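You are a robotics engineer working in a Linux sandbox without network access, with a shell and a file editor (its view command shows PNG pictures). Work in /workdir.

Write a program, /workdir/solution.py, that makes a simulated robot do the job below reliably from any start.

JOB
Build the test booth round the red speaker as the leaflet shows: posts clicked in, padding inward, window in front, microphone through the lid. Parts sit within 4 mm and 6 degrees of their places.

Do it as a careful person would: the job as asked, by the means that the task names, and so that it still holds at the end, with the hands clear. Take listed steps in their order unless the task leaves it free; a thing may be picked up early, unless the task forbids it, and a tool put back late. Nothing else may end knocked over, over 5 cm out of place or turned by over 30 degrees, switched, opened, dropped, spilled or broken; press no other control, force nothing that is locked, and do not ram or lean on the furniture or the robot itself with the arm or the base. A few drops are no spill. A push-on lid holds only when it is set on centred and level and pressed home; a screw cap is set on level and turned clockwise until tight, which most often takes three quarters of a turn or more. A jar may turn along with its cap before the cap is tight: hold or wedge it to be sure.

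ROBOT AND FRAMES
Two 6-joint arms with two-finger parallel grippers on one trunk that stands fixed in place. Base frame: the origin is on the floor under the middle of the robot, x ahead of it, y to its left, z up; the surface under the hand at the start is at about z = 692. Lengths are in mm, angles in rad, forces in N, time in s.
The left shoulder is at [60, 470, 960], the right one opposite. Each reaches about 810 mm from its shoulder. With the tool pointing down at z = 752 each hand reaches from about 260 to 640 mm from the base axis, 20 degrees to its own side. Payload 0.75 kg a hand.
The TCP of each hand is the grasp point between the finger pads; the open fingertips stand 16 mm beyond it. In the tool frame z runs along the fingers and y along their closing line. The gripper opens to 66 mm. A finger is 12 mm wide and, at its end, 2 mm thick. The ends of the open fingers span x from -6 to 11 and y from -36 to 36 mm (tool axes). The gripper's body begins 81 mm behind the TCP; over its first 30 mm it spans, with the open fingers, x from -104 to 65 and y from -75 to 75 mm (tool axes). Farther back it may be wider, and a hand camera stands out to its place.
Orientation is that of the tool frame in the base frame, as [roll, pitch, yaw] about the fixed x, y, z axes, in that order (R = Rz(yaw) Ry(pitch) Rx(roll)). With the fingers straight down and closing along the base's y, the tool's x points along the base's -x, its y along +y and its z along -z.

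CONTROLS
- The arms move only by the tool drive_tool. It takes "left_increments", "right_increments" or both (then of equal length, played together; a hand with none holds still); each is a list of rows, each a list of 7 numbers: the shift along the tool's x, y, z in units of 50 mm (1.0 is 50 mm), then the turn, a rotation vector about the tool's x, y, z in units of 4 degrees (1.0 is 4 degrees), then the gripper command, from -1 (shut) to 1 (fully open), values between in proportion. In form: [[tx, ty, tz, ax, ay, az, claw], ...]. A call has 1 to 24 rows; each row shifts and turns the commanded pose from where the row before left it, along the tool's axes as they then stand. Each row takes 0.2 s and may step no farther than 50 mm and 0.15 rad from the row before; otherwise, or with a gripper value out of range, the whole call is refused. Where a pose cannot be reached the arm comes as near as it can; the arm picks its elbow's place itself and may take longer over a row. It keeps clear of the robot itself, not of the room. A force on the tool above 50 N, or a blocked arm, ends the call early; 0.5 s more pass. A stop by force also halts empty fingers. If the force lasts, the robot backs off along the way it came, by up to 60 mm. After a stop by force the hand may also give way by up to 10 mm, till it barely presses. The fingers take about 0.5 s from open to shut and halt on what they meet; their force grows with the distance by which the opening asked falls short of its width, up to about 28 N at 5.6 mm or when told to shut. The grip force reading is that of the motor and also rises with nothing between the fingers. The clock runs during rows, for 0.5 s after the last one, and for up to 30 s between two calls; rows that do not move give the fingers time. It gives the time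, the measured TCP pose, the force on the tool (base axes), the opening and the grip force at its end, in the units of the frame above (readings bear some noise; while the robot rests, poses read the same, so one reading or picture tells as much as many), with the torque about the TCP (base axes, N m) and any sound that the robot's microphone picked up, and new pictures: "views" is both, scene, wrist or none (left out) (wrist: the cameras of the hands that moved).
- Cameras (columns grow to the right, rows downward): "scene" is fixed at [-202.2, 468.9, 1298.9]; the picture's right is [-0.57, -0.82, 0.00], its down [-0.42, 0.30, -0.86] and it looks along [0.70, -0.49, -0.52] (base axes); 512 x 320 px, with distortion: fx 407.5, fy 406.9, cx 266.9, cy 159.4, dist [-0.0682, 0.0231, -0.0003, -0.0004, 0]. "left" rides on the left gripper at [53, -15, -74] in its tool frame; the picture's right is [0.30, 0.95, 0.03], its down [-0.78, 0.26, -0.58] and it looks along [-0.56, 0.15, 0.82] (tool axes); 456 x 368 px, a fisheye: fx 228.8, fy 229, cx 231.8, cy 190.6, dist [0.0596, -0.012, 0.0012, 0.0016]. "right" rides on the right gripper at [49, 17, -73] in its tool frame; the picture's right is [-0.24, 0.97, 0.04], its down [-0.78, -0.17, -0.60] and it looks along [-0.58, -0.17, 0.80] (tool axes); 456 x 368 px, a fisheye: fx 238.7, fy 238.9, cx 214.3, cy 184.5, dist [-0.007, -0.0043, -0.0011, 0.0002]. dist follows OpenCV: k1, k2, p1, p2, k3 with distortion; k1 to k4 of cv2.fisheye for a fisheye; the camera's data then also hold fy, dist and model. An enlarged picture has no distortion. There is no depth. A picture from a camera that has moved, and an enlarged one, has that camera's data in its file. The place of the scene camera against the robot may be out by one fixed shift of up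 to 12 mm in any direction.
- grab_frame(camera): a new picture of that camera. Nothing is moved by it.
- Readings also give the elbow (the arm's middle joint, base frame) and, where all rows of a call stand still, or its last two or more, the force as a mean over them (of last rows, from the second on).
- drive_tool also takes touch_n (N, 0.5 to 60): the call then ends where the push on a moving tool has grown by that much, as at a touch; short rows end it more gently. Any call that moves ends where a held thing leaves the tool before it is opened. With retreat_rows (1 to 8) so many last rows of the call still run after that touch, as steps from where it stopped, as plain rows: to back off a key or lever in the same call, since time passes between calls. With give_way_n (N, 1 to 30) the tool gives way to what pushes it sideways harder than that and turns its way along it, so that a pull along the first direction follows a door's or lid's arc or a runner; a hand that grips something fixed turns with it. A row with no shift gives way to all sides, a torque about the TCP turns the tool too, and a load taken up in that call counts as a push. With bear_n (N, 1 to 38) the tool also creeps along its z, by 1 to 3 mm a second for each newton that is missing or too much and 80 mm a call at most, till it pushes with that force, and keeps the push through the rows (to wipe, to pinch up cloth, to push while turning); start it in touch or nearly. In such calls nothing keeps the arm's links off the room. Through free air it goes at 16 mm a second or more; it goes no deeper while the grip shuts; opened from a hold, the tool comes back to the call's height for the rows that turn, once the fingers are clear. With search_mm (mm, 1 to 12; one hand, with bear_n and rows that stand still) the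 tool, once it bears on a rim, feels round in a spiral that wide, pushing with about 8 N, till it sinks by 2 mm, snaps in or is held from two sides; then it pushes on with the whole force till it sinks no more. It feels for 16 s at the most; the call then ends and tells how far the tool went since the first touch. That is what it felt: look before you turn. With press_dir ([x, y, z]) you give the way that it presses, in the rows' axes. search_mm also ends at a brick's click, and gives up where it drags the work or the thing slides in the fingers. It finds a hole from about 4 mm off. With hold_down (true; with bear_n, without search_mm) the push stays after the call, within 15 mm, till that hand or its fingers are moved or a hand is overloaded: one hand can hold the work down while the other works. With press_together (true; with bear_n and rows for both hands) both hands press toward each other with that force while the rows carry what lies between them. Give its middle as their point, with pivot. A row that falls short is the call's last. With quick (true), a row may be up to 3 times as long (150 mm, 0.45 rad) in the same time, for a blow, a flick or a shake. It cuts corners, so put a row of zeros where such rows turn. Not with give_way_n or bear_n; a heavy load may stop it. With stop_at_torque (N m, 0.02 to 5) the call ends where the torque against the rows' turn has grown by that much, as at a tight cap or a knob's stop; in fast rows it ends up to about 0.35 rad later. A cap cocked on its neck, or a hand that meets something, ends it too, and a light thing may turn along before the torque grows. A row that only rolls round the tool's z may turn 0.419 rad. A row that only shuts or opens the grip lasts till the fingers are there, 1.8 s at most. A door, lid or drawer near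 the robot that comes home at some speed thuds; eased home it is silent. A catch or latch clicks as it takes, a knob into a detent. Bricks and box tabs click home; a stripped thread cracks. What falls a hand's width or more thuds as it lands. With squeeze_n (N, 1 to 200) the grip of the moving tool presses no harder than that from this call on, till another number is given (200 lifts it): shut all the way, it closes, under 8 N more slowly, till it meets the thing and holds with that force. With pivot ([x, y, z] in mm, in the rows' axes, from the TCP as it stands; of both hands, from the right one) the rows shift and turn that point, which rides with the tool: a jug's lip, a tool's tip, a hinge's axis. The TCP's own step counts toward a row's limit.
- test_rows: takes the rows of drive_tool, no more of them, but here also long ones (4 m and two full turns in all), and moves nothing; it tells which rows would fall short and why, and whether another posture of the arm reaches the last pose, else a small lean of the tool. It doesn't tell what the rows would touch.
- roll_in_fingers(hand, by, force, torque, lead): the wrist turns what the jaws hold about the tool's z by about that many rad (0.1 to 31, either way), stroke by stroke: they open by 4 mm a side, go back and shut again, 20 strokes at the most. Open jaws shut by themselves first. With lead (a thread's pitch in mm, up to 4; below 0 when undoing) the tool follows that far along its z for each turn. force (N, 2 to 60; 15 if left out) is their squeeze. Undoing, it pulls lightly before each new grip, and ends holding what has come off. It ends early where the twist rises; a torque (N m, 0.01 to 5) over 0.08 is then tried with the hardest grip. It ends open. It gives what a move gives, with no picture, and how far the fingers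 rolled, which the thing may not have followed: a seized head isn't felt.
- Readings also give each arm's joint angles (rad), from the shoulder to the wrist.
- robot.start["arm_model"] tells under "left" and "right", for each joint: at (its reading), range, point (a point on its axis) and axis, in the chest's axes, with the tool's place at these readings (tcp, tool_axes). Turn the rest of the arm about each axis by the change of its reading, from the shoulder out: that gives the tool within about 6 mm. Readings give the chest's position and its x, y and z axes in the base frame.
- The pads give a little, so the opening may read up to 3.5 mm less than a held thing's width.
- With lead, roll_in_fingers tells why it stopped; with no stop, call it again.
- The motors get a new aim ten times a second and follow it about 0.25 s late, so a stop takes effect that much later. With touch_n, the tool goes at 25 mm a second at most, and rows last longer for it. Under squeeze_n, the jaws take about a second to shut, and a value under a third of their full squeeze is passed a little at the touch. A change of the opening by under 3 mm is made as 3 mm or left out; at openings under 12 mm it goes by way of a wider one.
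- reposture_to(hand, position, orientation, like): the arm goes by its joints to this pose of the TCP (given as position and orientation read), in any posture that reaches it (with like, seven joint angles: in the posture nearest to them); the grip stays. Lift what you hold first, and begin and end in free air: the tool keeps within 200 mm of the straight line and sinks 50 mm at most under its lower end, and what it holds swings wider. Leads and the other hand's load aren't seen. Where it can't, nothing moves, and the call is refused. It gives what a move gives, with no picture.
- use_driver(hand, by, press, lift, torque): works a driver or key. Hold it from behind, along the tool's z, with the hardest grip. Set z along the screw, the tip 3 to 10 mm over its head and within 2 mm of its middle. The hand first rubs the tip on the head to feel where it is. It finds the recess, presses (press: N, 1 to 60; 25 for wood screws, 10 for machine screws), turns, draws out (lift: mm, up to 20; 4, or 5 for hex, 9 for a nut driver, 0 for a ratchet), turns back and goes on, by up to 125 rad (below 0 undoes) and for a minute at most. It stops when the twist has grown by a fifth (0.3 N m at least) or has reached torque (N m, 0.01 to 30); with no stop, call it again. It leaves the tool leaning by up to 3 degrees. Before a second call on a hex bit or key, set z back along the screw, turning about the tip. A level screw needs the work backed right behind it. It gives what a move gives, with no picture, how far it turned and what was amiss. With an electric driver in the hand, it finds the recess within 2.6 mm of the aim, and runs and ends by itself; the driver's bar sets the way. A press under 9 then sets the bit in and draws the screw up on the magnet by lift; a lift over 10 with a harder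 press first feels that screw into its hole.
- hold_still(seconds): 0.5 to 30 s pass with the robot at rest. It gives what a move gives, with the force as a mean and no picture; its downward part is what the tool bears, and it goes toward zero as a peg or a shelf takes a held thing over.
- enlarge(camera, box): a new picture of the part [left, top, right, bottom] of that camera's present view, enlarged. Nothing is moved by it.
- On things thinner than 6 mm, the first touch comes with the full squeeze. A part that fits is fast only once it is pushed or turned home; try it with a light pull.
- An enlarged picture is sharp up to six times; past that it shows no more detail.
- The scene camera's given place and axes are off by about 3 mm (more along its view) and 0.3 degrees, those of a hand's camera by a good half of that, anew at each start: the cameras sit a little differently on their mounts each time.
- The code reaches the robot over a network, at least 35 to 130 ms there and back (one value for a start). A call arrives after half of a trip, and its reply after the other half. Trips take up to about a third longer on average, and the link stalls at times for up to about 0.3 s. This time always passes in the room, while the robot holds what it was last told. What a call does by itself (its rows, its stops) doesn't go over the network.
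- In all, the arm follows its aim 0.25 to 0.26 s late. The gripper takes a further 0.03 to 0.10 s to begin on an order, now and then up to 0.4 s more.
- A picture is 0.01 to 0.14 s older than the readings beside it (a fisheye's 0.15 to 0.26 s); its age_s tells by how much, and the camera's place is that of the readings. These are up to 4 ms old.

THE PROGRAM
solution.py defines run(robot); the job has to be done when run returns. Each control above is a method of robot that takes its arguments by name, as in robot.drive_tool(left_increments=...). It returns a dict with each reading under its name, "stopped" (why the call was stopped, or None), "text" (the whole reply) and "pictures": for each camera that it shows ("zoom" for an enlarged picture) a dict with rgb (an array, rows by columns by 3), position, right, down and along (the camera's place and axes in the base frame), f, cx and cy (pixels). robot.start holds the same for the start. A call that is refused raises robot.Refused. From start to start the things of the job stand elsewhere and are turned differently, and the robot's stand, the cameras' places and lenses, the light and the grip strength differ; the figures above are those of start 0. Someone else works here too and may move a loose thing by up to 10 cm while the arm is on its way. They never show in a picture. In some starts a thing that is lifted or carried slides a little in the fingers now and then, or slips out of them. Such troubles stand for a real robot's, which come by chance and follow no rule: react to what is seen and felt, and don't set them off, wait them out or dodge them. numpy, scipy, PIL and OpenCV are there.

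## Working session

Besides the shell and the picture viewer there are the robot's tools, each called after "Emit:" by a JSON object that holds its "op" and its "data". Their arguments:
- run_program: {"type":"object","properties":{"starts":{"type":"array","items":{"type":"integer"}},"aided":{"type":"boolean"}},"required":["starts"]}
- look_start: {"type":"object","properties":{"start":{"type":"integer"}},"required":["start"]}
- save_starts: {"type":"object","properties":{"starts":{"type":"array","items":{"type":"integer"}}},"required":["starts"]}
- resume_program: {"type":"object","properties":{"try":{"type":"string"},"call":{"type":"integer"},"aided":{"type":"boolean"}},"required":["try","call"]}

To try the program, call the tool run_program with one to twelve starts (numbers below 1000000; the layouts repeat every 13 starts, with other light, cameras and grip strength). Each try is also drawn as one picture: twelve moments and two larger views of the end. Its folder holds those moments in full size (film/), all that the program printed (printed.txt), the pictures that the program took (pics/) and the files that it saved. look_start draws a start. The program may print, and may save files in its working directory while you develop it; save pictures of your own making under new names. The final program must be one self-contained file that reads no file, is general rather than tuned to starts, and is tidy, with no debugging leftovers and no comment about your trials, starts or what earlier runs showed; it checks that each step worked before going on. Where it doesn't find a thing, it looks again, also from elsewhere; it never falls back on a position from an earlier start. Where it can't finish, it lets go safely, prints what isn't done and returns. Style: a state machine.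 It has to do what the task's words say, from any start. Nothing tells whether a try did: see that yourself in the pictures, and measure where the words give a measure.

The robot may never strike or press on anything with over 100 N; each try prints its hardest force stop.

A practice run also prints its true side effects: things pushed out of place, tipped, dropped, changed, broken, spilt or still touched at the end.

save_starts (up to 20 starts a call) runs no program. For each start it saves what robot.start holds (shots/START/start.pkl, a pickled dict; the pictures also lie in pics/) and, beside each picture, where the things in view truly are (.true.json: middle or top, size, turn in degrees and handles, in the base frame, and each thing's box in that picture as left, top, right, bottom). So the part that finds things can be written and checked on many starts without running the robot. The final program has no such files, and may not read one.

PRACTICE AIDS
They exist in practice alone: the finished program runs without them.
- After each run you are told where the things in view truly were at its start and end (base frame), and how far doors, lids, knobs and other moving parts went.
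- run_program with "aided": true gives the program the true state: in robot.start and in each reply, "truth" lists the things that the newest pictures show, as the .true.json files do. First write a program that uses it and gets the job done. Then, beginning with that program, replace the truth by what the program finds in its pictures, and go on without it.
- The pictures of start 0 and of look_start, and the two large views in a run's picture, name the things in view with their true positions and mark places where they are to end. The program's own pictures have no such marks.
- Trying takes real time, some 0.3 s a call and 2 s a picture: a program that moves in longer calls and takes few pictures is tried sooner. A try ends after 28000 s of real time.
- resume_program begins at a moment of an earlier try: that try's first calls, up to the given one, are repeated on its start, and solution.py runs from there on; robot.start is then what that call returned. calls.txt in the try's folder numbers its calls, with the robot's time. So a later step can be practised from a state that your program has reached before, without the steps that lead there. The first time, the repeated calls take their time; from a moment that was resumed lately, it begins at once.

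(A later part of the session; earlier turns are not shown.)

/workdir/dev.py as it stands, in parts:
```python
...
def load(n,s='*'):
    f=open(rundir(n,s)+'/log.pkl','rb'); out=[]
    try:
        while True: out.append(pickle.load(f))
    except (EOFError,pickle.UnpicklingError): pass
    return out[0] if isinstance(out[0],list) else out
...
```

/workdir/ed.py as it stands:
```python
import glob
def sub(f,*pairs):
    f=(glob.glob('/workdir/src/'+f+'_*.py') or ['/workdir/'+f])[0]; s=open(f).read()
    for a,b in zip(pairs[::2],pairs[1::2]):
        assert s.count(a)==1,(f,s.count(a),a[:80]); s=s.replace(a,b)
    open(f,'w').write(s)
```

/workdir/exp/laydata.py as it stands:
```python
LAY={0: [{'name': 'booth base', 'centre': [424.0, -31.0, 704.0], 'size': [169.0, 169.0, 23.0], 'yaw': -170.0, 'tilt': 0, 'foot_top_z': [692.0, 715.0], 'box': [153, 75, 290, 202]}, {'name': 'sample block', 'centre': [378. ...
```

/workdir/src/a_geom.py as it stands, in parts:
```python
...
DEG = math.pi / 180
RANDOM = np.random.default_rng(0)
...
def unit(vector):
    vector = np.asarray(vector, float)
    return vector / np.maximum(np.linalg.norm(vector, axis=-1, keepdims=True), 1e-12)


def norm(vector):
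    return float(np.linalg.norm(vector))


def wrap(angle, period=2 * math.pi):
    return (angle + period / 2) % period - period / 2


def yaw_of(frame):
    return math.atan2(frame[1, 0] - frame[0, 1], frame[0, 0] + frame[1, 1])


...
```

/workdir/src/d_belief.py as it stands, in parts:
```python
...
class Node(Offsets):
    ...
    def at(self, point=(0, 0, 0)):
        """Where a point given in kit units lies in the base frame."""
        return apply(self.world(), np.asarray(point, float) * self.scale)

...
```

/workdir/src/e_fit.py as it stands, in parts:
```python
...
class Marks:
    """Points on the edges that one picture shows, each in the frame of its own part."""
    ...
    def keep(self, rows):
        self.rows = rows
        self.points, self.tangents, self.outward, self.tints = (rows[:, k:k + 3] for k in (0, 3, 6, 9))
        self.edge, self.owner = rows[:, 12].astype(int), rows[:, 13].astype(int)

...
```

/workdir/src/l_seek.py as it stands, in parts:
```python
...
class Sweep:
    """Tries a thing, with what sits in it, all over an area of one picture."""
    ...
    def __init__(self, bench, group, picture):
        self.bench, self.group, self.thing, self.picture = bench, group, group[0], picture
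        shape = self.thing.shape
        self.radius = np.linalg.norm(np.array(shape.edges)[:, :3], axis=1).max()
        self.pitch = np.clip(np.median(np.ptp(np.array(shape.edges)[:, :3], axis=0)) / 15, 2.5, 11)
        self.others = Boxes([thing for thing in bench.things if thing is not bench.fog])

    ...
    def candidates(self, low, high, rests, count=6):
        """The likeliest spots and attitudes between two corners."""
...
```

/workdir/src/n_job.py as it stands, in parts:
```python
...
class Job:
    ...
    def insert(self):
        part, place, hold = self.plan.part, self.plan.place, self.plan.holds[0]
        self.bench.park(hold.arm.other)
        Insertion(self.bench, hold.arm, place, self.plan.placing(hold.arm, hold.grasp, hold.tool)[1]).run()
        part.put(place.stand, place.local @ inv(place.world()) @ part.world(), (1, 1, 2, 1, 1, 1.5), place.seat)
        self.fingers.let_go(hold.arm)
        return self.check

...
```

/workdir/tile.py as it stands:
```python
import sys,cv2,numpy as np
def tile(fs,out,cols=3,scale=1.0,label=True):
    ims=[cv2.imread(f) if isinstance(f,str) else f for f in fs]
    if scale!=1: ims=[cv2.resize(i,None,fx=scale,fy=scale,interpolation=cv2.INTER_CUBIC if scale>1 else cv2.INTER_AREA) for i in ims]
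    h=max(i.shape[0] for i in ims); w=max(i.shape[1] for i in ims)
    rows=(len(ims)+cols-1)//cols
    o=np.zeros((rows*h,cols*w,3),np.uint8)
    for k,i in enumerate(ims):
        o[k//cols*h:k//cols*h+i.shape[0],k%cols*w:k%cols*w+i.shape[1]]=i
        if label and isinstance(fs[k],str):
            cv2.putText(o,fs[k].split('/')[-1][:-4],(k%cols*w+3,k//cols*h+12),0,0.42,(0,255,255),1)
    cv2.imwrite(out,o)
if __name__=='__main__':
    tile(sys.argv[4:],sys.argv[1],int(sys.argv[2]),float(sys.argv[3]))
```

Emit:
{"op": "run_program", "data": {"starts": [0,6,9,3]}}

```text
start 0: the program ran to its end; ended at 655 s after 495 calls; force stops 0; side effects: none; picture: runs/019_start0/film.png
truly, at the start (base frame, mm): booth base middle [424.0, -31.0, 704.0], turned -170.0 degrees; sample block middle [378.0, -322.0, 706.0], turned 102.0 degrees; red speaker middle [362.0, -248.0, 722.0], turned 171.0 degrees; clear window middle [304.0, 230.0, 743.0], turned 102.0 degrees; padded wall middle [355.0, 241.0, 743.0], turned -78.0 degrees; padded wall middle [412.0, 253.0, 743.0], turned -78.0 degrees; padded wall middle [470.0, 266.0, 743.0], turned -78.0 degrees; booth lid middle [495.0, -302.0, 716.0], turned -159.0 degrees; measuring microphone middle [383.0, -389.0, 745.0], turned 94.0 degrees; corner post middle [327.0, 121.0, 759.0], turned 109.0 degrees; corner post middle [385.0, 133.0, 759.0], turned 102.0 degrees; corner post middle [443.0, 146.0, 759.0], turned -169.0 degrees; corner post middle [500.0, 158.0, 759.0], turned 102.0 degrees; wall rack middle [400.0, 205.0, 705.0], turned -78.0 degrees; lid board middle [462.0, -308.0, 709.0], turned -78.0 degrees
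truly, at the end (base frame, mm): booth base middle [424.0, -31.0, 704.0], turned -170.0 degrees; sample block middle [378.0, -322.0, 706.0], turned 102.0 degrees; red speaker middle [362.0, -248.0, 722.0], turned 171.0 degrees; clear window middle [304.0, 230.0, 743.0], turned 102.0 degrees; padded wall middle [355.0, 241.0, 743.0], turned -78.0 degrees; padded wall middle [412.0, 253.0, 743.0], turned -78.0 degrees; padded wall middle [470.0, 266.0, 743.0], turned -78.0 degrees; booth lid middle [495.0, -302.0, 716.0], turned -159.0 degrees; measuring microphone middle [383.0, -389.0, 745.0], turned 94.0 degrees; corner post middle [327.0, 121.0, 759.0], turned 109.0 degrees; corner post middle [385.0, 133.0, 759.0], turned 102.0 degrees; corner post middle [443.0, 146.0, 759.0], turned -169.0 degrees; corner post middle [500.0, 158.0, 759.0], turned 102.0 degrees
Setback: the base is nowhere to be seen
Setback: the base is nowhere to be seen
Setback: the base is nowhere to be seen
Setback: the base is nowhere to be seen
Setback: the base is nowhere to be seen
Setback: the base is nowhere to be seen
Setback: the base is nowhere to be seen
Setback: the base is nowhere to be seen
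Setback: the base is nowhere to be seen
survey 494 cpu 77 18 [-2.  1.] [-0.04 -0.2 ] ['base 0 -89', 'leaflet 69 0', 'padded wall 48 -179', 'window 56 1']
Not done: sample block, speaker, post, post, post, post, padded wall, padded wall, padded wall, window, lid, microphone.
cpu 77

start 6: the program ran to its end; ended at 2164 s after 2435 calls; force stops 0; side effects: none; picture: runs/019_start6/film.png
truly, at the start (base frame, mm): booth base middle [467.0, -157.0, 820.0], turned 18.0 degrees; sample block middle [431.0, -391.0, 823.0], turned 100.0 degrees; red speaker middle [437.0, -310.0, 841.0], turned -27.0 degrees; clear window middle [365.0, 113.0, 865.0], turned 110.0 degrees; padded wall middle [414.0, 131.0, 864.0], turned -70.0 degrees; padded wall middle [470.0, 151.0, 864.0], turned -70.0 degrees; padded wall middle [526.0, 171.0, 864.0], turned -70.0 degrees; booth lid middle [565.0, -381.0, 834.0], turned -173.0 degrees; measuring microphone middle [430.0, -458.0, 867.0], turned -68.0 degrees; corner post middle [403.0, 8.0, 882.0], turned 20.0 degrees; corner post middle [458.0, 28.0, 882.0], turned 110.0 degrees; corner post middle [514.0, 48.0, 882.0], turned 110.0 degrees; corner post middle [570.0, 68.0, 882.0], turned 110.0 degrees; wall rack middle [464.0, 101.0, 821.0], turned -70.0 degrees; lid board middle [515.0, -380.0, 826.0], turned -80.0 degrees
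truly, at the end (base frame, mm): booth base middle [467.0, -157.0, 820.0], turned 18.0 degrees; sample block middle [468.0, -156.0, 836.0], turned -162.0 degrees; red speaker middle [469.0, -156.0, 870.0], turned -148.0 degrees; clear window middle [365.0, 113.0, 865.0], turned 110.0 degrees; padded wall middle [414.0, 131.0, 864.0], turned -70.0 degrees; padded wall middle [470.0, 151.0, 864.0], turned -70.0 degrees; padded wall middle [526.0, 171.0, 864.0], turned -70.0 degrees; booth lid middle [565.0, -381.0, 834.0], turned -173.0 degrees; measuring microphone middle [430.0, -458.0, 867.0], turned -68.0 degrees; corner post middle [505.0, -82.0, 881.0], turned 18.0 degrees; corner post middle [542.0, -195.0, 881.0], turned 108.0 degrees; corner post middle [430.0, -231.0, 881.0], turned -162.0 degrees; corner post middle [393.0, -119.0, 881.0], turned 108.0 degrees; lid board middle [515.0, -380.0, 826.0], turned -80.0 degrees
survey 105 cpu 12 19 [4. 0.] [-0.29 -2.92] ['padded wall 49 -180', 'window 115 0']
Setback: the fingers missed the padded wall
Setback: the padded wall does not go in
Setback: the padded wall does not go in
Setback: the padded wall does not show in the hand
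Setback: the padded wall does not go in
Setback: the padded wall does not go in
Setback: the padded wall does not show in the hand
Setback: the padded wall is not in its place
Not done: padded wall, padded wall, padded wall, window, lid, microphone.
cpu 75

start 9: the program ran to its end; ended at 927 s after 723 calls; force stops 0; side effects: none; picture: runs/019_start9/film.png
truly, at the start (base frame, mm): booth base middle [428.0, -227.0, 730.0], turned 170.0 degrees; sample block middle [385.0, -501.0, 733.0], turned -97.0 degrees; red speaker middle [392.0, -418.0, 748.0], turned -160.0 degrees; clear window middle [272.0, 34.0, 769.0], turned 105.0 degrees; padded wall middle [324.0, 48.0, 768.0], turned -75.0 degrees; padded wall middle [383.0, 64.0, 768.0], turned -75.0 degrees; padded wall middle [443.0, 80.0, 768.0], turned -75.0 degrees; booth lid middle [510.0, -537.0, 742.0], turned -22.0 degrees; measuring microphone middle [345.0, -594.0, 770.0], turned 153.0 degrees; corner post middle [302.0, -78.0, 784.0], turned 105.0 degrees; corner post middle [361.0, -62.0, 784.0], turned 105.0 degrees; corner post middle [421.0, -46.0, 784.0], turned -163.0 degrees; corner post middle [480.0, -30.0, 784.0], turned 21.0 degrees; wall rack middle [374.0, 13.0, 731.0], turned -75.0 degrees; test booth leaflet middle [674.0, -184.0, 840.0], turned -82.0 degrees; lid board middle [471.0, -520.0, 735.0], turned -99.0 degrees
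truly, at the end (base frame, mm): booth base middle [428.0, -227.0, 730.0], turned 170.0 degrees; sample block middle [429.0, -226.0, 744.0], turned -10.0 degrees; red speaker middle [429.0, -228.0, 773.0], turned -2.0 degrees; clear window middle [439.0, -166.0, 787.0], turned -10.0 degrees; padded wall middle [374.0, -218.0, 787.0], turned 80.0 degrees; padded wall middle [483.0, -236.0, 787.0], turned -100.0 degrees; padded wall middle [419.0, -281.0, 787.0], turned 170.0 degrees; booth lid middle [428.0, -227.0, 846.0], turned -100.0 degrees; measuring microphone middle [427.0, -227.0, 864.0], turned 98.0 degrees; corner post middle [379.0, -155.0, 782.0], turned 170.0 degrees; corner post middle [357.0, -276.0, 782.0], turned -10.0 degrees; corner post middle [478.0, -298.0, 782.0], turned -100.0 degrees; corner post middle [500.0, -177.0, 782.0], turned 80.0 degrees; lid board middle [471.0, -520.0, 735.0], turned -99.0 degrees
Setback: the base is nowhere to be seen
Setback: the base is nowhere to be seen
survey 202 cpu 29 18 [-3. -6.] [-0.19 -1.62] ['microphone 5 -0']
The booth is built.
cpu 55

start 3: the program ran to its end; ended at 811 s after 704 calls; force stops 0; side effects: none; picture: runs/019_start3/film.png
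truly, at the start (base frame, mm): booth base middle [515.0, 8.0, 706.0], turned 81.0 degrees; sample block middle [380.0, -240.0, 709.0], turned 95.0 degrees; red speaker middle [389.0, -154.0, 724.0], turned 27.0 degrees; clear window middle [363.0, 267.0, 744.0], turned 106.0 degrees; padded wall middle [413.0, 282.0, 744.0], turned -74.0 degrees; padded wall middle [469.0, 298.0, 744.0], turned -74.0 degrees; padded wall middle [526.0, 315.0, 744.0], turned -74.0 degrees; booth lid middle [500.0, -266.0, 718.0], turned 78.0 degrees; measuring microphone middle [350.0, -341.0, 746.0], turned 133.0 degrees; corner post middle [394.0, 160.0, 759.0], turned 106.0 degrees; corner post middle [451.0, 177.0, 759.0], turned -80.0 degrees; corner post middle [507.0, 193.0, 759.0], turned -79.0 degrees; corner post middle [563.0, 210.0, 759.0], turned -167.0 degrees; wall rack middle [461.0, 249.0, 707.0], turned -74.0 degrees; lid board middle [456.0, -252.0, 711.0], turned -96.0 degrees; test booth leaflet middle [731.0, -52.0, 815.0], turned -87.0 degrees
truly, at the end (base frame, mm): booth base middle [515.0, 8.0, 706.0], turned 81.0 degrees; sample block middle [517.0, 6.0, 724.0], turned 171.0 degrees; red speaker middle [389.0, -154.0, 724.0], turned 27.0 degrees; clear window middle [363.0, 267.0, 744.0], turned 106.0 degrees; padded wall middle [413.0, 282.0, 744.0], turned -74.0 degrees; padded wall middle [469.0, 298.0, 744.0], turned -74.0 degrees; padded wall middle [526.0, 315.0, 744.0], turned -74.0 degrees; booth lid middle [500.0, -266.0, 718.0], turned 78.0 degrees; measuring microphone middle [350.0, -341.0, 746.0], turned 133.0 degrees; corner post middle [394.0, 160.0, 759.0], turned 106.0 degrees; corner post middle [451.0, 177.0, 759.0], turned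 -80.0 degrees; corner post middle [507.0, 193.0, 759.0], turned -79.0 degrees; corner post middle [563.0, 210.0, 759.0], turned -167.0 degrees
truly, parts that move: light switch turns from -8 (shut) to 8 (open) degrees: 8 at the start, 8 to 8 on the way, 8 at the end
Setback: the base is nowhere to be seen
survey 201 cpu 25 18 [3. 1.] [-0.17 -3.32] ['base 0 -90', 'post 2 3']
Setback: the sample block is not in its place
Setback: the sample block is not in its place
Setback: the base is not where it was
Setback: the sample block is not in its place
Setback: the sample block is not in its place
Setback: the sample block is not in its place
Not done: sample block, speaker, post, post, post, post, padded wall, padded wall, padded wall, window, lid, microphone.
cpu 39
```

```bash
cd /workdir; grep 'seek base' runs/019_start0/dbg.txt | head -12 | cut -c1-100;  grep 'seek base' runs/019_start[39]/dbg.txt | cut -c10-130; grep -h 'panes\|contrast base' runs/019_start*/dbg.txt | sed 's/np.float64//g'; rm -f v/a.png; python3 tile.py v/a.png 5 0.8 runs/019_start0/f00[1-5]_0.jpg $(ls runs/019_start0/pics/*.png | grep -v 'zoom\|000_' | head -5)
```

```text
  seek 1 FAILED seek base 0.49/180 all 0.49 chi 6 [  0.   0. 731.] 0 1.2s call 8
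  seek 2 FAILED seek base 0.57/127 all 0.57 chi 5 [  0.   0. 731.] 0 1.1s call 16
  seek 3 FAILED seek base 0.38/184 all 0.38 chi 2 [  0.   0. 731.] 0 1.1s call 21
  seek 4 FAILED seek base 0.34/205 all 0.34 chi 14 [  0.   0. 731.] 0 1.1s call 25
  seek 5 FAILED seek base 0.54/140 all 0.54 chi 1 [  0.   0. 731.] 0 1.1s call 31
  seek 6 FAILED seek base 0.35/283 all 0.35 chi 3 [  0.   0. 731.] 0 1.3s call 47
  seek 7 FAILED seek base 0.50/242 all 0.50 chi 2 [  0.   0. 731.] 0 1.1s call 53
  seek 8 FAILED seek base 0.49/139 all 0.49 chi 3 [  0.   0. 731.] 0 1.1s call 58
  seek 9 FAILED seek base 0.36/22 all 0.36 chi 2 [  0.   0. 731.] 0 1.5s call 66
  seek 10 FAILED seek base 0.54/188 all 0.54 chi 6 [  0.   0. 731.] 0 1.2s call 72
  seek 11 FAILED seek base 0.52/200 all 0.52 chi 13 [  0.   0. 731.] 0 1.2s call 85
  seek 12 FAILED seek base 0.22/146 all 0.22 chi 5 [  0.   0. 731.] 0 1.3s call 92
start3/dbg.txt:  seek 1 FAILED seek base 0.59/63 all 0.59 chi 1 [  0.   0. 694.] 0 1.2s call 11
start3/dbg.txt:  seek 2 FAILED seek base 0.59/280 all 0.59 chi 3 [  0.   0. 694.] 0 1.1s call 16
start3/dbg.txt:  seek 3 FAILED seek base 0.21/137 all 0.21 chi 1 [  0.   0. 694.] 0 1.3s call 26
start3/dbg.txt:  seek 4 FAILED seek base 0.63/221 all 0.63 chi 8 [  0.   0. 694.] 0 1.1s call 30
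start3/dbg.txt:  seek 5 FAILED seek base 0.57/230 all 0.57 chi 2 [  0.   0. 694.] 0 1.1s call 36
start3/dbg.txt:  seek 6 FAILED seek base 0.51/229 all 0.51 chi 4 [  0.   0. 694.] 0 1.2s call 48
start3/dbg.txt:  seek 7 FAILED seek base 0.52/178 all 0.52 chi 4 [  0.   0. 694.] 0 1.2s call 55
start3/dbg.txt:  seek 8 FAILED seek base 0.21/224 all 0.21 chi 7 [  0.   0. 694.] 0 1.3s call 62
start3/dbg.txt:  seek 9 found seek base 0.86/219 all 0.86 chi 10 [561.  -1. 668.] -10 1.0s call 65
start9/dbg.txt:  seek 1 FAILED seek base 0.61/187 all 0.61 chi 2 [  0.   0. 741.] 0 1.2s call 8
start9/dbg.txt:  seek 2 FAILED seek base 0.66/141 all 0.66 chi 3 [  0.   0. 741.] 0 1.1s call 16
start9/dbg.txt:  seek 3 FAILED seek base 0.42/240 all 0.42 chi 10 [  0.   0. 741.] 0 1.3s call 22
start9/dbg.txt:  seek 4 FAILED seek base 0.36/176 all 0.36 chi 6 [  0.   0. 741.] 0 1.4s call 29
start9/dbg.txt:  seek 5 FAILED seek base 0.64/59 all 0.64 chi 5 [  0.   0. 741.] 0 1.0s call 34
start9/dbg.txt:  seek 6 FAILED seek base 0.70/164 all 0.70 chi 8 [  0.   0. 741.] 0 1.2s call 47
start9/dbg.txt:  seek 7 FAILED seek base 0.55/153 all 0.55 chi 3 [  0.   0. 741.] 0 1.2s call 53
start9/dbg.txt:  seek 8 FAILED seek base 0.30/89 all 0.30 chi 1 [  0.   0. 741.] 0 1.3s call 59
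start9/dbg.txt:  seek 9 FAILED seek base 0.55/142 all 0.55 chi 3 [  0.   0. 741.] 0 1.3s call 66
start9/dbg.txt:  seek 10 FAILED seek base 0.59/56 all 0.59 chi 3 [  0.   0. 741.] 0 1.2s call 73
start9/dbg.txt:  seek 11 FAILED seek base 0.65/150 all 0.65 chi 11 [  0.   0. 741.] 0 1.2s call 86
start9/dbg.txt:  seek 12 FAILED seek base 0.69/160 all 0.69 chi 8 [  0.   0. 741.] 0 1.4s call 94
start9/dbg.txt:  seek 13 found seek base 0.90/269 all 0.90 chi 13 [ 424. -210.  723.] -11 1.1s call 99
  panes [(0.9814814814814815), (0.9259259259259259), (0.9411764705882353), (1.0)]
  contrast base 1.0 [0.01 0.   0.02] 0.011579108238220214
  contrast base 1.0 [-0.   -0.01 -0.  ] -0.004585421085357666
  panes [(0.7924528301886793), (0.84), (0.8), (1.0)]
  contrast base 1.0 [0.04 0.03 0.06] 0.04897112846374512
  contrast base -1.0 [0. 0. 0.] 0.0035441040992736815
  contrast base 1.0 [-0.    0.    0.01] 0.006049442291259765
  contrast base -1.0 [ 0.02  0.01 -0.  ] 0.012091541290283203
  contrast base 1.0 [0.05 0.05 0.06] 0.059947764873504644
  contrast base -1.0 [ 0.01 -0.   -0.01] -0.0032932162284851074
  contrast base 1.0 [0.   0.01 0.03] 0.017654919624328615
  contrast base -1.0 [ 0. -0. -0.] 0.000433778762817383
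  contrast base 1.0 [0.02 0.03 0.05] 0.03442935943603515
  panes [(0.7674418604651163), (0.9787234042553191), (0.6595744680851063), (1.0)]
  contrast base 1.0 [-0.07 -0.06 -0.09] -0.0837751030921936
  contrast base -1.0 [0.71 0.71 0.7 ] 0.8108011484146118
  panes [(0.8545454545454545), (1.0), (0.9642857142857143), (1.0)]
  contrast base 1.0 [0.51 0.51 0.52] 0.5906436920166016
  contrast base -1.0 [-0.01 -0.01 -0.01] -0.013300442695617677
```

View /workdir/v/a.png

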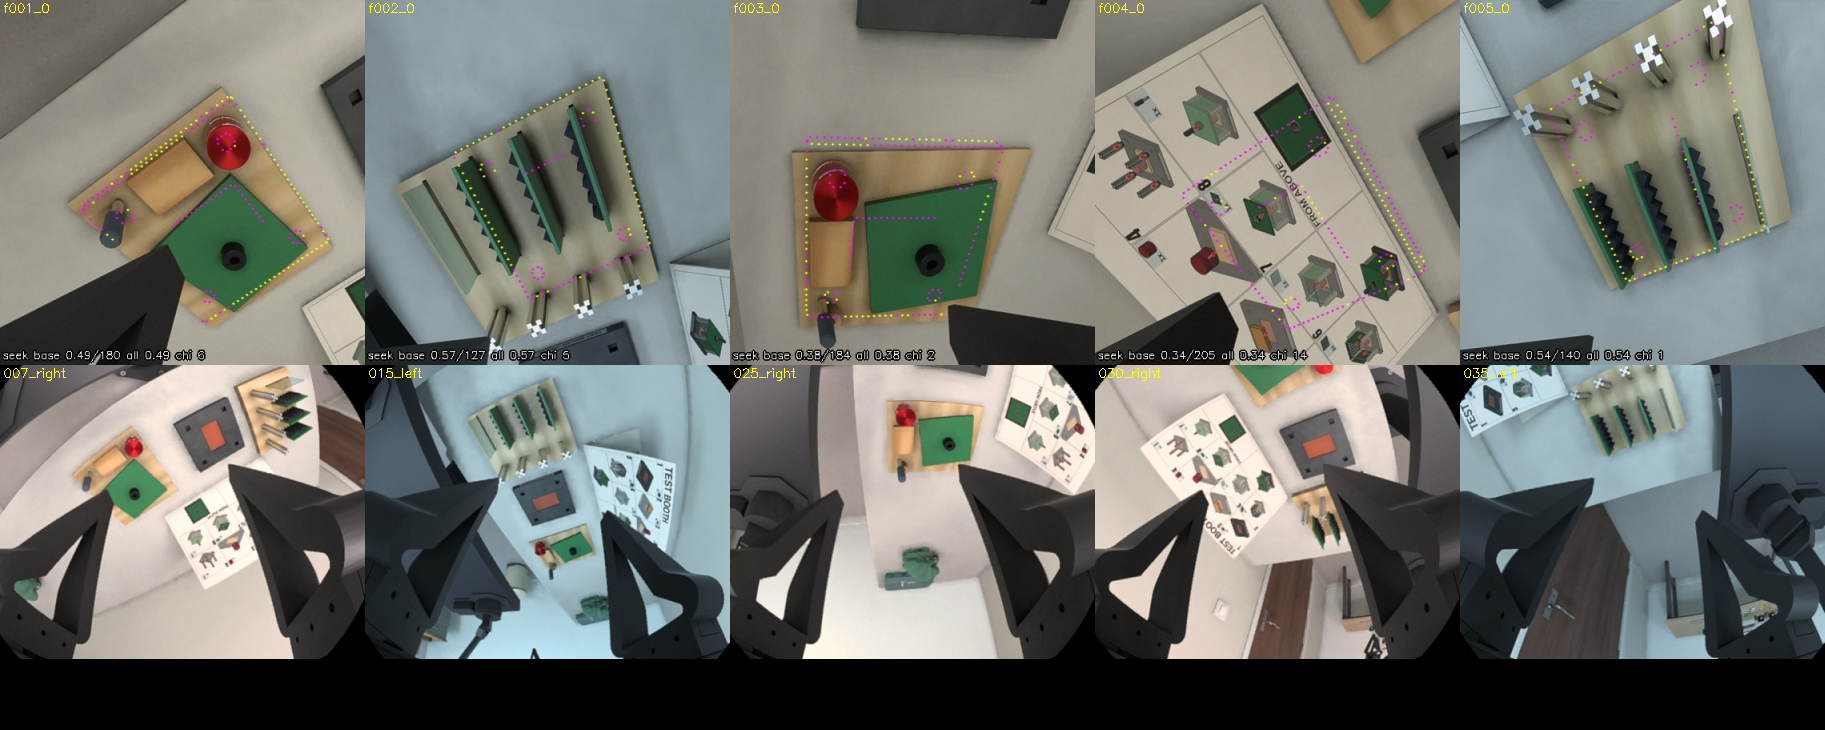

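```bash
cd /workdir && cat >> dev.py <<'EOF'
exec(open('/workdir/exp/laydata.py').read())
def P(*a): pass
class _Un(pickle.Unpickler):
    def persistent_load(s,k): return None if k=='robot' else globals()[k]
def undump(f): return _Un(open(f,'rb')).load()
def things(T,name): return [t for t in T if t['name']==name]
EOF
cat > exp/sw1.py <<'EOF'
import sys; sys.path.insert(0,'/workdir')
import dev
from dev import *
_l=dev.likeness
for g in (1,.3,.15):
  dev.likeness=lambda p,b,pl,n,t:_l(p,b,pl,n,t*g)
  for run,st,ks in (('019',0,(1,2,4,6,7)),('019',3,(1,2,4,9)),('019',9,(1,3,4,6,13))):
    out=[]
    for k in ks:
        sc,group,pic,area,rests=undump(f'runs/{run}_start{st}/s{k:03d}.pkl'); pic.rgb=pic.rgb.astype(np.float32)
        t=things(LAY[st],'booth base')[0]; eye=pic.camera.at()
        sw=Sweep(sc.bench,group,pic); S={}
        f=sw._best_in
        def bi(*a):
            r=f(*a); S[tuple(r[1]),a[2].tobytes()]=r[0]; return r
        sw._best_in=bi
        C=sw.candidates(area[0]*(1,1,2),area[1]*(1,1,2),(0,),4)
        out.append(' '.join(('%s%.2f'%('-' if norm(unit(s+Z*(sc.bench.table.at()[2]+12)-eye)-unit(t['centre']-eye))>.13 else 'T' if abs(wrap(yaw_of(a)/DEG-t['yaw'],180))<15 else 'q',S[tuple(s),a.tobytes()])).replace('0.','') for s,a in C))
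    print(g,st,' | '.join(out))
EOF
python3 exp/sw1.py
```

```text
1 0 -38 -36 -25 -24 | -29 -23 -23 -23 | -23 -23 -22 -22 | -34 -33 -23 -22 | -40 -34 -33 -30
1 3 -34 -33 -29 -24 | -39 -38 -33 -32 | -42 -41 T30 q27 | q55 T36 -35 -35
1 9 -30 -29 -27 -27 | -37 -35 -30 -30 | -31 -30 -30 -29 | -33 -32 -30 -24 | -37 q37 -37 q34
0.3 0 -21 -21 -15 -14 | -16 -16 -15 -14 | T20 q19 -14 -13 | -18 -16 -14 -14 | -22 -20 -19 -14
0.3 3 -19 -19 -19 -14 | -23 -22 -22 -22 | -28 -27 T18 q17 | q38 -22 -21 T21
0.3 9 -18 -18 -17 -15 | -22 -21 -18 -18 | -18 -18 -17 -15 | -20 -19 -15 -15 | q24 -23 -23 T18
0.15 0 -11 -11 -11 -10 | -11 -10 -10 -09 | q13 T12 -10 -10 | -10 -09 -09 -08 | -13 -13 -12 -09
0.15 3 -13 -10 -10 -09 | -16 -15 -13 -12 | -17 -17 T12 q11 | q25 T14 -13 -13
0.15 9 -12 -11 -11 -10 | -13 -12 -12 -11 | -11 -11 -10 -10 | -11 -10 -10 -09 | q15 -15 -14 T12
```

```bash
cd /workdir && python3 - <<'EOF'
from ed import sub
sub('l','Marks(picture, self.group, [], 2.5 * size)','Marks(picture, self.group, [], 4)',
'marks.keep(marks.rows[RANDOM.permutation(len(marks.rows))[:70]])','marks.keep(marks.rows[(np.arange(55) * GOLDEN % 1 * len(marks.rows)).astype(int)])',
'slice(20), 8','slice(21), 8')
sub('a','DEG = math.pi / 180\n','DEG = math.pi / 180\nGOLDEN = (1 + 5 ** 0.5) / 2\n')
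EOF
time python3 exp/sw1.py
```

```text
1 0 -39 -37 -31 -23 | -27 -26 -25 -24 | -25 -23 -22 -22 | -35 -34 -21 -21 | -43 -38 -29 -24
1 3 -38 -35 -26 -25 | -42 -40 -36 -35 | -45 -43 T33 T31 | q61 -37 -37 -35
1 9 -34 -32 -26 -26 | -41 -36 -33 -23 | -32 -31 -29 -28 | -37 -37 -32 -28 | q40 -39 -38 -33
0.3 0 -22 -21 -18 -18 | -16 -15 -14 -14 | T19 -16 -16 -15 | -19 -15 -15 -14 | -24 -21 -15 -14
0.3 3 -22 -20 -17 -16 | -24 -24 -23 -22 | -29 -28 -20 -20 | q42 -22 T22 -22
0.3 9 -19 -18 -17 -17 | -26 -24 -20 -19 | -19 -18 -17 -17 | -22 -21 -15 -14 | q36 q27 -25 -25
0.15 0 -12 -12 -12 -12 | -10 -10 -10 -10 | T12 q11 -11 -10 | -12 -12 -12 -11 | -14 -13 -10 -10
0.15 3 -12 -11 -10 -10 | -17 -15 -15 -15 | -18 -18 -13 T13 | -14 T14 -13 q13
0.15 9 -12 -12 -11 -11 | -16 -13 -13 -12 | -12 -11 -10 -10 | -12 -11 -10 -09 | q24 -16 T15 -15
real	1m4.142s
user	1m7.177s
sys	0m1.399s
```

```bash
cd /workdir && python3 - <<'EOF'
from ed import sub
sub('l','if thing is not bench.fog])','if thing not in (bench.fog, bench.table)])')
sub('exp/sw1.py','(1,.3,.15)','(1,.3)')
EOF
time python3 exp/sw1.py
```

```text
1 0 T63 q59 T50 -39 | T60 q56 q38 q35 | T53 q48 T35 q34 | T61 q55 q35 -35 | T56 q52 T51 q49
1 3 T58 q53 T43 -42 | T68 q63 T57 -42 | T60 q59 T45 -45 | T67 q61 T56 q45
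1 9 q70 T69 q48 T48 | T58 q54 -41 -41 | T49 q45 -37 q36 | T59 q56 T44 q40 | T68 q67 q40 -39
0.3 0 T45 q41 T27 -22 | T43 q40 q25 q23 | T37 q31 q20 T19 | T44 q39 q24 q22 | T41 q38 T36 q33
0.3 3 T42 q38 T29 -26 | T49 q46 T42 -24 | T43 q41 T32 -29 | T49 q44 T39 -22
0.3 9 q52 T52 q34 q31 | T43 q40 -26 q25 | T37 q34 q26 -25 | T44 q41 T28 q26 | T50 q49 q27 -25
real	0m42.359s
user	0m44.374s
sys	0m1.040s
```

```bash
cd /workdir && for s in 0 3 6 9; do grep -h 'seek \(hold\|mic\|leaf\|sample\|rack\)\|fit.* \(hold\|leaf\)\|cmp \(hold\|mic\|leaf\)' runs/019_start$s/dbg.txt | head -16 | cut -c1-90 | sed 's/seek //g;s/ all [0-9.]*//'; echo; done; grep '^==' runs/019_start9/dbg.txt | cut -c1-120; grep 'cmp \(post\|pad\|win\)' runs/019_start[93]/dbg.txt | cut -c15-
```

```text
  66 found leaflet 0.67/88 chi 1 [620. -84. 731.] 11 0.7s call 432
  fit 67 ok leaflet 0.67/70 chi 2 [ 0.3 -1.   0.3] [-0.   0.2 -0.2] call 434
  68 found rack 1.00/95 chi 9 [396. 206. 719.] 13 1.6s call 438
  77 found microphone 1.00/36 chi 1 [ 384. -388.  701.] 5 0.2s call 464
  78 found sample block 1.00/73 chi 1 [ 378. -321.  701.] -77 1.4s call
  83 FAILED holder 0.55/62 chi 2 [ 463. -307.  701.] 13 0.3s call 476
  84 FAILED holder 0.51/45 chi 1 [ 463. -307.  701.] 13 0.3s call 481
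  85 FAILED holder 0.55/38 chi 1 [ 463. -307.  701.] 13 0.4s call 489
  cmp leaflet 68.7 0.2 
  cmp microphone 2.5 0.0 [-106.17  -69.53    0.57]

  26 found leaflet 0.80/122 chi 4 [ 676. -148.  728.] 3 0.7s call 111
  fit 27 ok leaflet 0.81/115 chi 4 [0.2 0.5 0.4] [ 0.  -0.  -0.1] call 113
  28 found rack 0.93/118 chi 14 [463. 252. 718.] 16 2.0s call 118
  36 found microphone 0.88/56 chi 3 [ 353. -340.  704.] -14 0.2s call 1
  37 found sample block 0.97/154 chi 2 [ 382. -239.  703.] -85 1.4s cal
  42 FAILED holder 0.50/42 chi 0 [ 459. -250.  702.] -6 0.3s call 153
  43 FAILED holder 0.45/84 chi 1 [ 459. -250.  702.] -6 0.4s call 160
  44 FAILED holder 0.53/43 chi 2 [ 459. -250.  702.] -6 0.4s call 169
  cmp leaflet 16.5 -0.7 
  cmp microphone 0.9 0.0 [-107.29 -114.29    2.85]

  18 found leaflet 0.94/72 chi 3 [ 780. -306.  846.] 12 0.6s call 54
  fit 19 ok leaflet 0.84/74 chi 22 [-2.2 10.  -5. ] [-0.3 -0.1  0.6] call 57
  20 found rack 1.00/133 chi 37 [465. 103. 832.] 20 1.7s call 61
  28 found microphone 0.80/88 chi 4 [ 435. -459.  814.] 4 0.4s call 83
  29 found sample block 0.98/142 chi 2 [ 435. -391.  813.] -79 1.5s cal
  34 found holder 0.74/19 chi 1 [ 421. -479.  812.] 4 0.4s call 97
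  fit 35 ok holder 0.61/62 chi 14 [13.9 -1.1  0.3] [-0.8  0.6  2.2] call 99
  cmp leaflet 7.5 -1.2 
  cmp microphone 1.4 -0.0 [-111.41  -67.84    2.72]
  cmp holder [-115.6   -89.7    -0.19]

  30 found leaflet 0.76/105 chi 7 [ 617. -299.  756.] 9 0.7s call 148
  fit 31 ok leaflet 0.77/92 chi 2 [-0.7 -0.4  0.2] [ 0.1 -0.3  0.1] call 150
  32 found rack 0.98/87 chi 11 [374.   6. 743.] 15 1.6s call 154
  40 found microphone 0.95/93 chi 4 [ 338. -598.  728.] -17 0.2s call 1
  41 found sample block 0.99/89 chi 5 [ 379. -506.  726.] -98 1.5s call
  46 FAILED holder 0.48/33 chi 1 [ 465. -526.  727.] -10 0.3s call 184
  47 FAILED holder 0.47/68 chi 0 [ 465. -526.  727.] -10 0.4s call 191
  48 FAILED holder 0.53/32 chi 1 [ 465. -526.  727.] -10 0.3s call 197
  cmp leaflet 27.2 0.9 
  cmp microphone 4.9 -0.0 [-121.76 -101.07    2.24]

== sample block [ 0.  0. -5.] call 202 2.9 R0@[0. 6.] [-7.36 -8.86]
== speaker [0.  0.  9.8] call 237 0.1 R0@[ 0. 32.] [-7.25 -8.63]
== post [ 66.1 -66.1   0. ] call 277 0.0 R0@[ 0. 72.] [-7.22 -8.59]
== post [66.1 66.1  0. ] call 319 0.0 R0@[ 0. 72.] [-7.2  -8.05]
== post [-66.1  66.1   0. ] call 359 0.0 R0@[ 0. 72.] [-7.15 -8.  ]
== post [-66.1 -66.1   0. ] call 405 0.1 R10@[ 0. 72.] [-7.13 -7.86]
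== padded wall [ 0.  66.1  0. ] call 446 1.0 R40@[ 0. 88.] [-7.13 -7.78]
== padded wall [-66.1   0.    0. ] call 493 0.2 R20@[ 0. 86.] [-7.13 -7.72]
== padded wall [66.1 -0.   0. ] call 540 0.0 R10@[ 0. 85.] [-7.12 -7.69]
== window [  0.  -66.1   0. ] call 588 0.0 R0@[ 0. 72.] [-7.14 -7.68]
== lid [ 0.   0.  95.7] call 636 0.0 R0@[ 0. 25.] [-7.12 -7.67]
== microphone [ 0.   0.  84.5] call 675 0.2 R0@[ 0. 84.] [-7.11 -7.67]
3/dbg.txt:  cmp post 1.8 3.3 [-99.86 -74.78  -0.3 ]
3/dbg.txt:  cmp post 0.4 1.8 [-33.77 -75.07   0.28]
3/dbg.txt:  cmp post 1.6 0.5 [ 31.9  -74.7   -0.26]
3/dbg.txt:  cmp post 0.5 1.3 [ 97.99 -74.79  -0.18]
3/dbg.txt:  cmp window 0.7 0.3 [-100.41   49.93  -21.94]
3/dbg.txt:  cmp padded wall 0.3 0.3 [-34.36  49.96 -21.32]
3/dbg.txt:  cmp padded wall 0.2 0.3 [ 31.45  49.99 -21.26]
3/dbg.txt:  cmp padded wall 0.7 0.4 [ 97.54  50.02 -21.35]
9/dbg.txt:  cmp post 2.8 -0.3 [-99.82 -76.34   0.38]
9/dbg.txt:  cmp post 3.1 -0.4 [-33.4  -75.58   0.68]
9/dbg.txt:  cmp post 2.2 -0.8 [ 31.98 -75.    -0.05]
9/dbg.txt:  cmp post 0.8 -1.3 [ 97.35 -74.87  -0.35]
9/dbg.txt:  cmp window 3.3 -0.4 [-100.27   49.99  -21.91]
9/dbg.txt:  cmp padded wall 3.0 -0.3 [-34.31  49.91 -22.24]
9/dbg.txt:  cmp padded wall 3.3 -0.3 [ 32.06  49.99 -22.08]
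9/dbg.txt:  cmp padded wall 2.5 -0.3 [ 97.88  50.02 -22.1 ]
```

```bash
cd /workdir && rm -f v/a.png; python3 tile.py v/a.png 5 0.8 runs/019_start0/f0{66,77,83}_0.jpg runs/019_start3/f0{26,36,43}_0.jpg runs/019_start6/f0{20,28,35}_0.jpg runs/019_start9/f040_0.jpg
```

```text
(no output)
```

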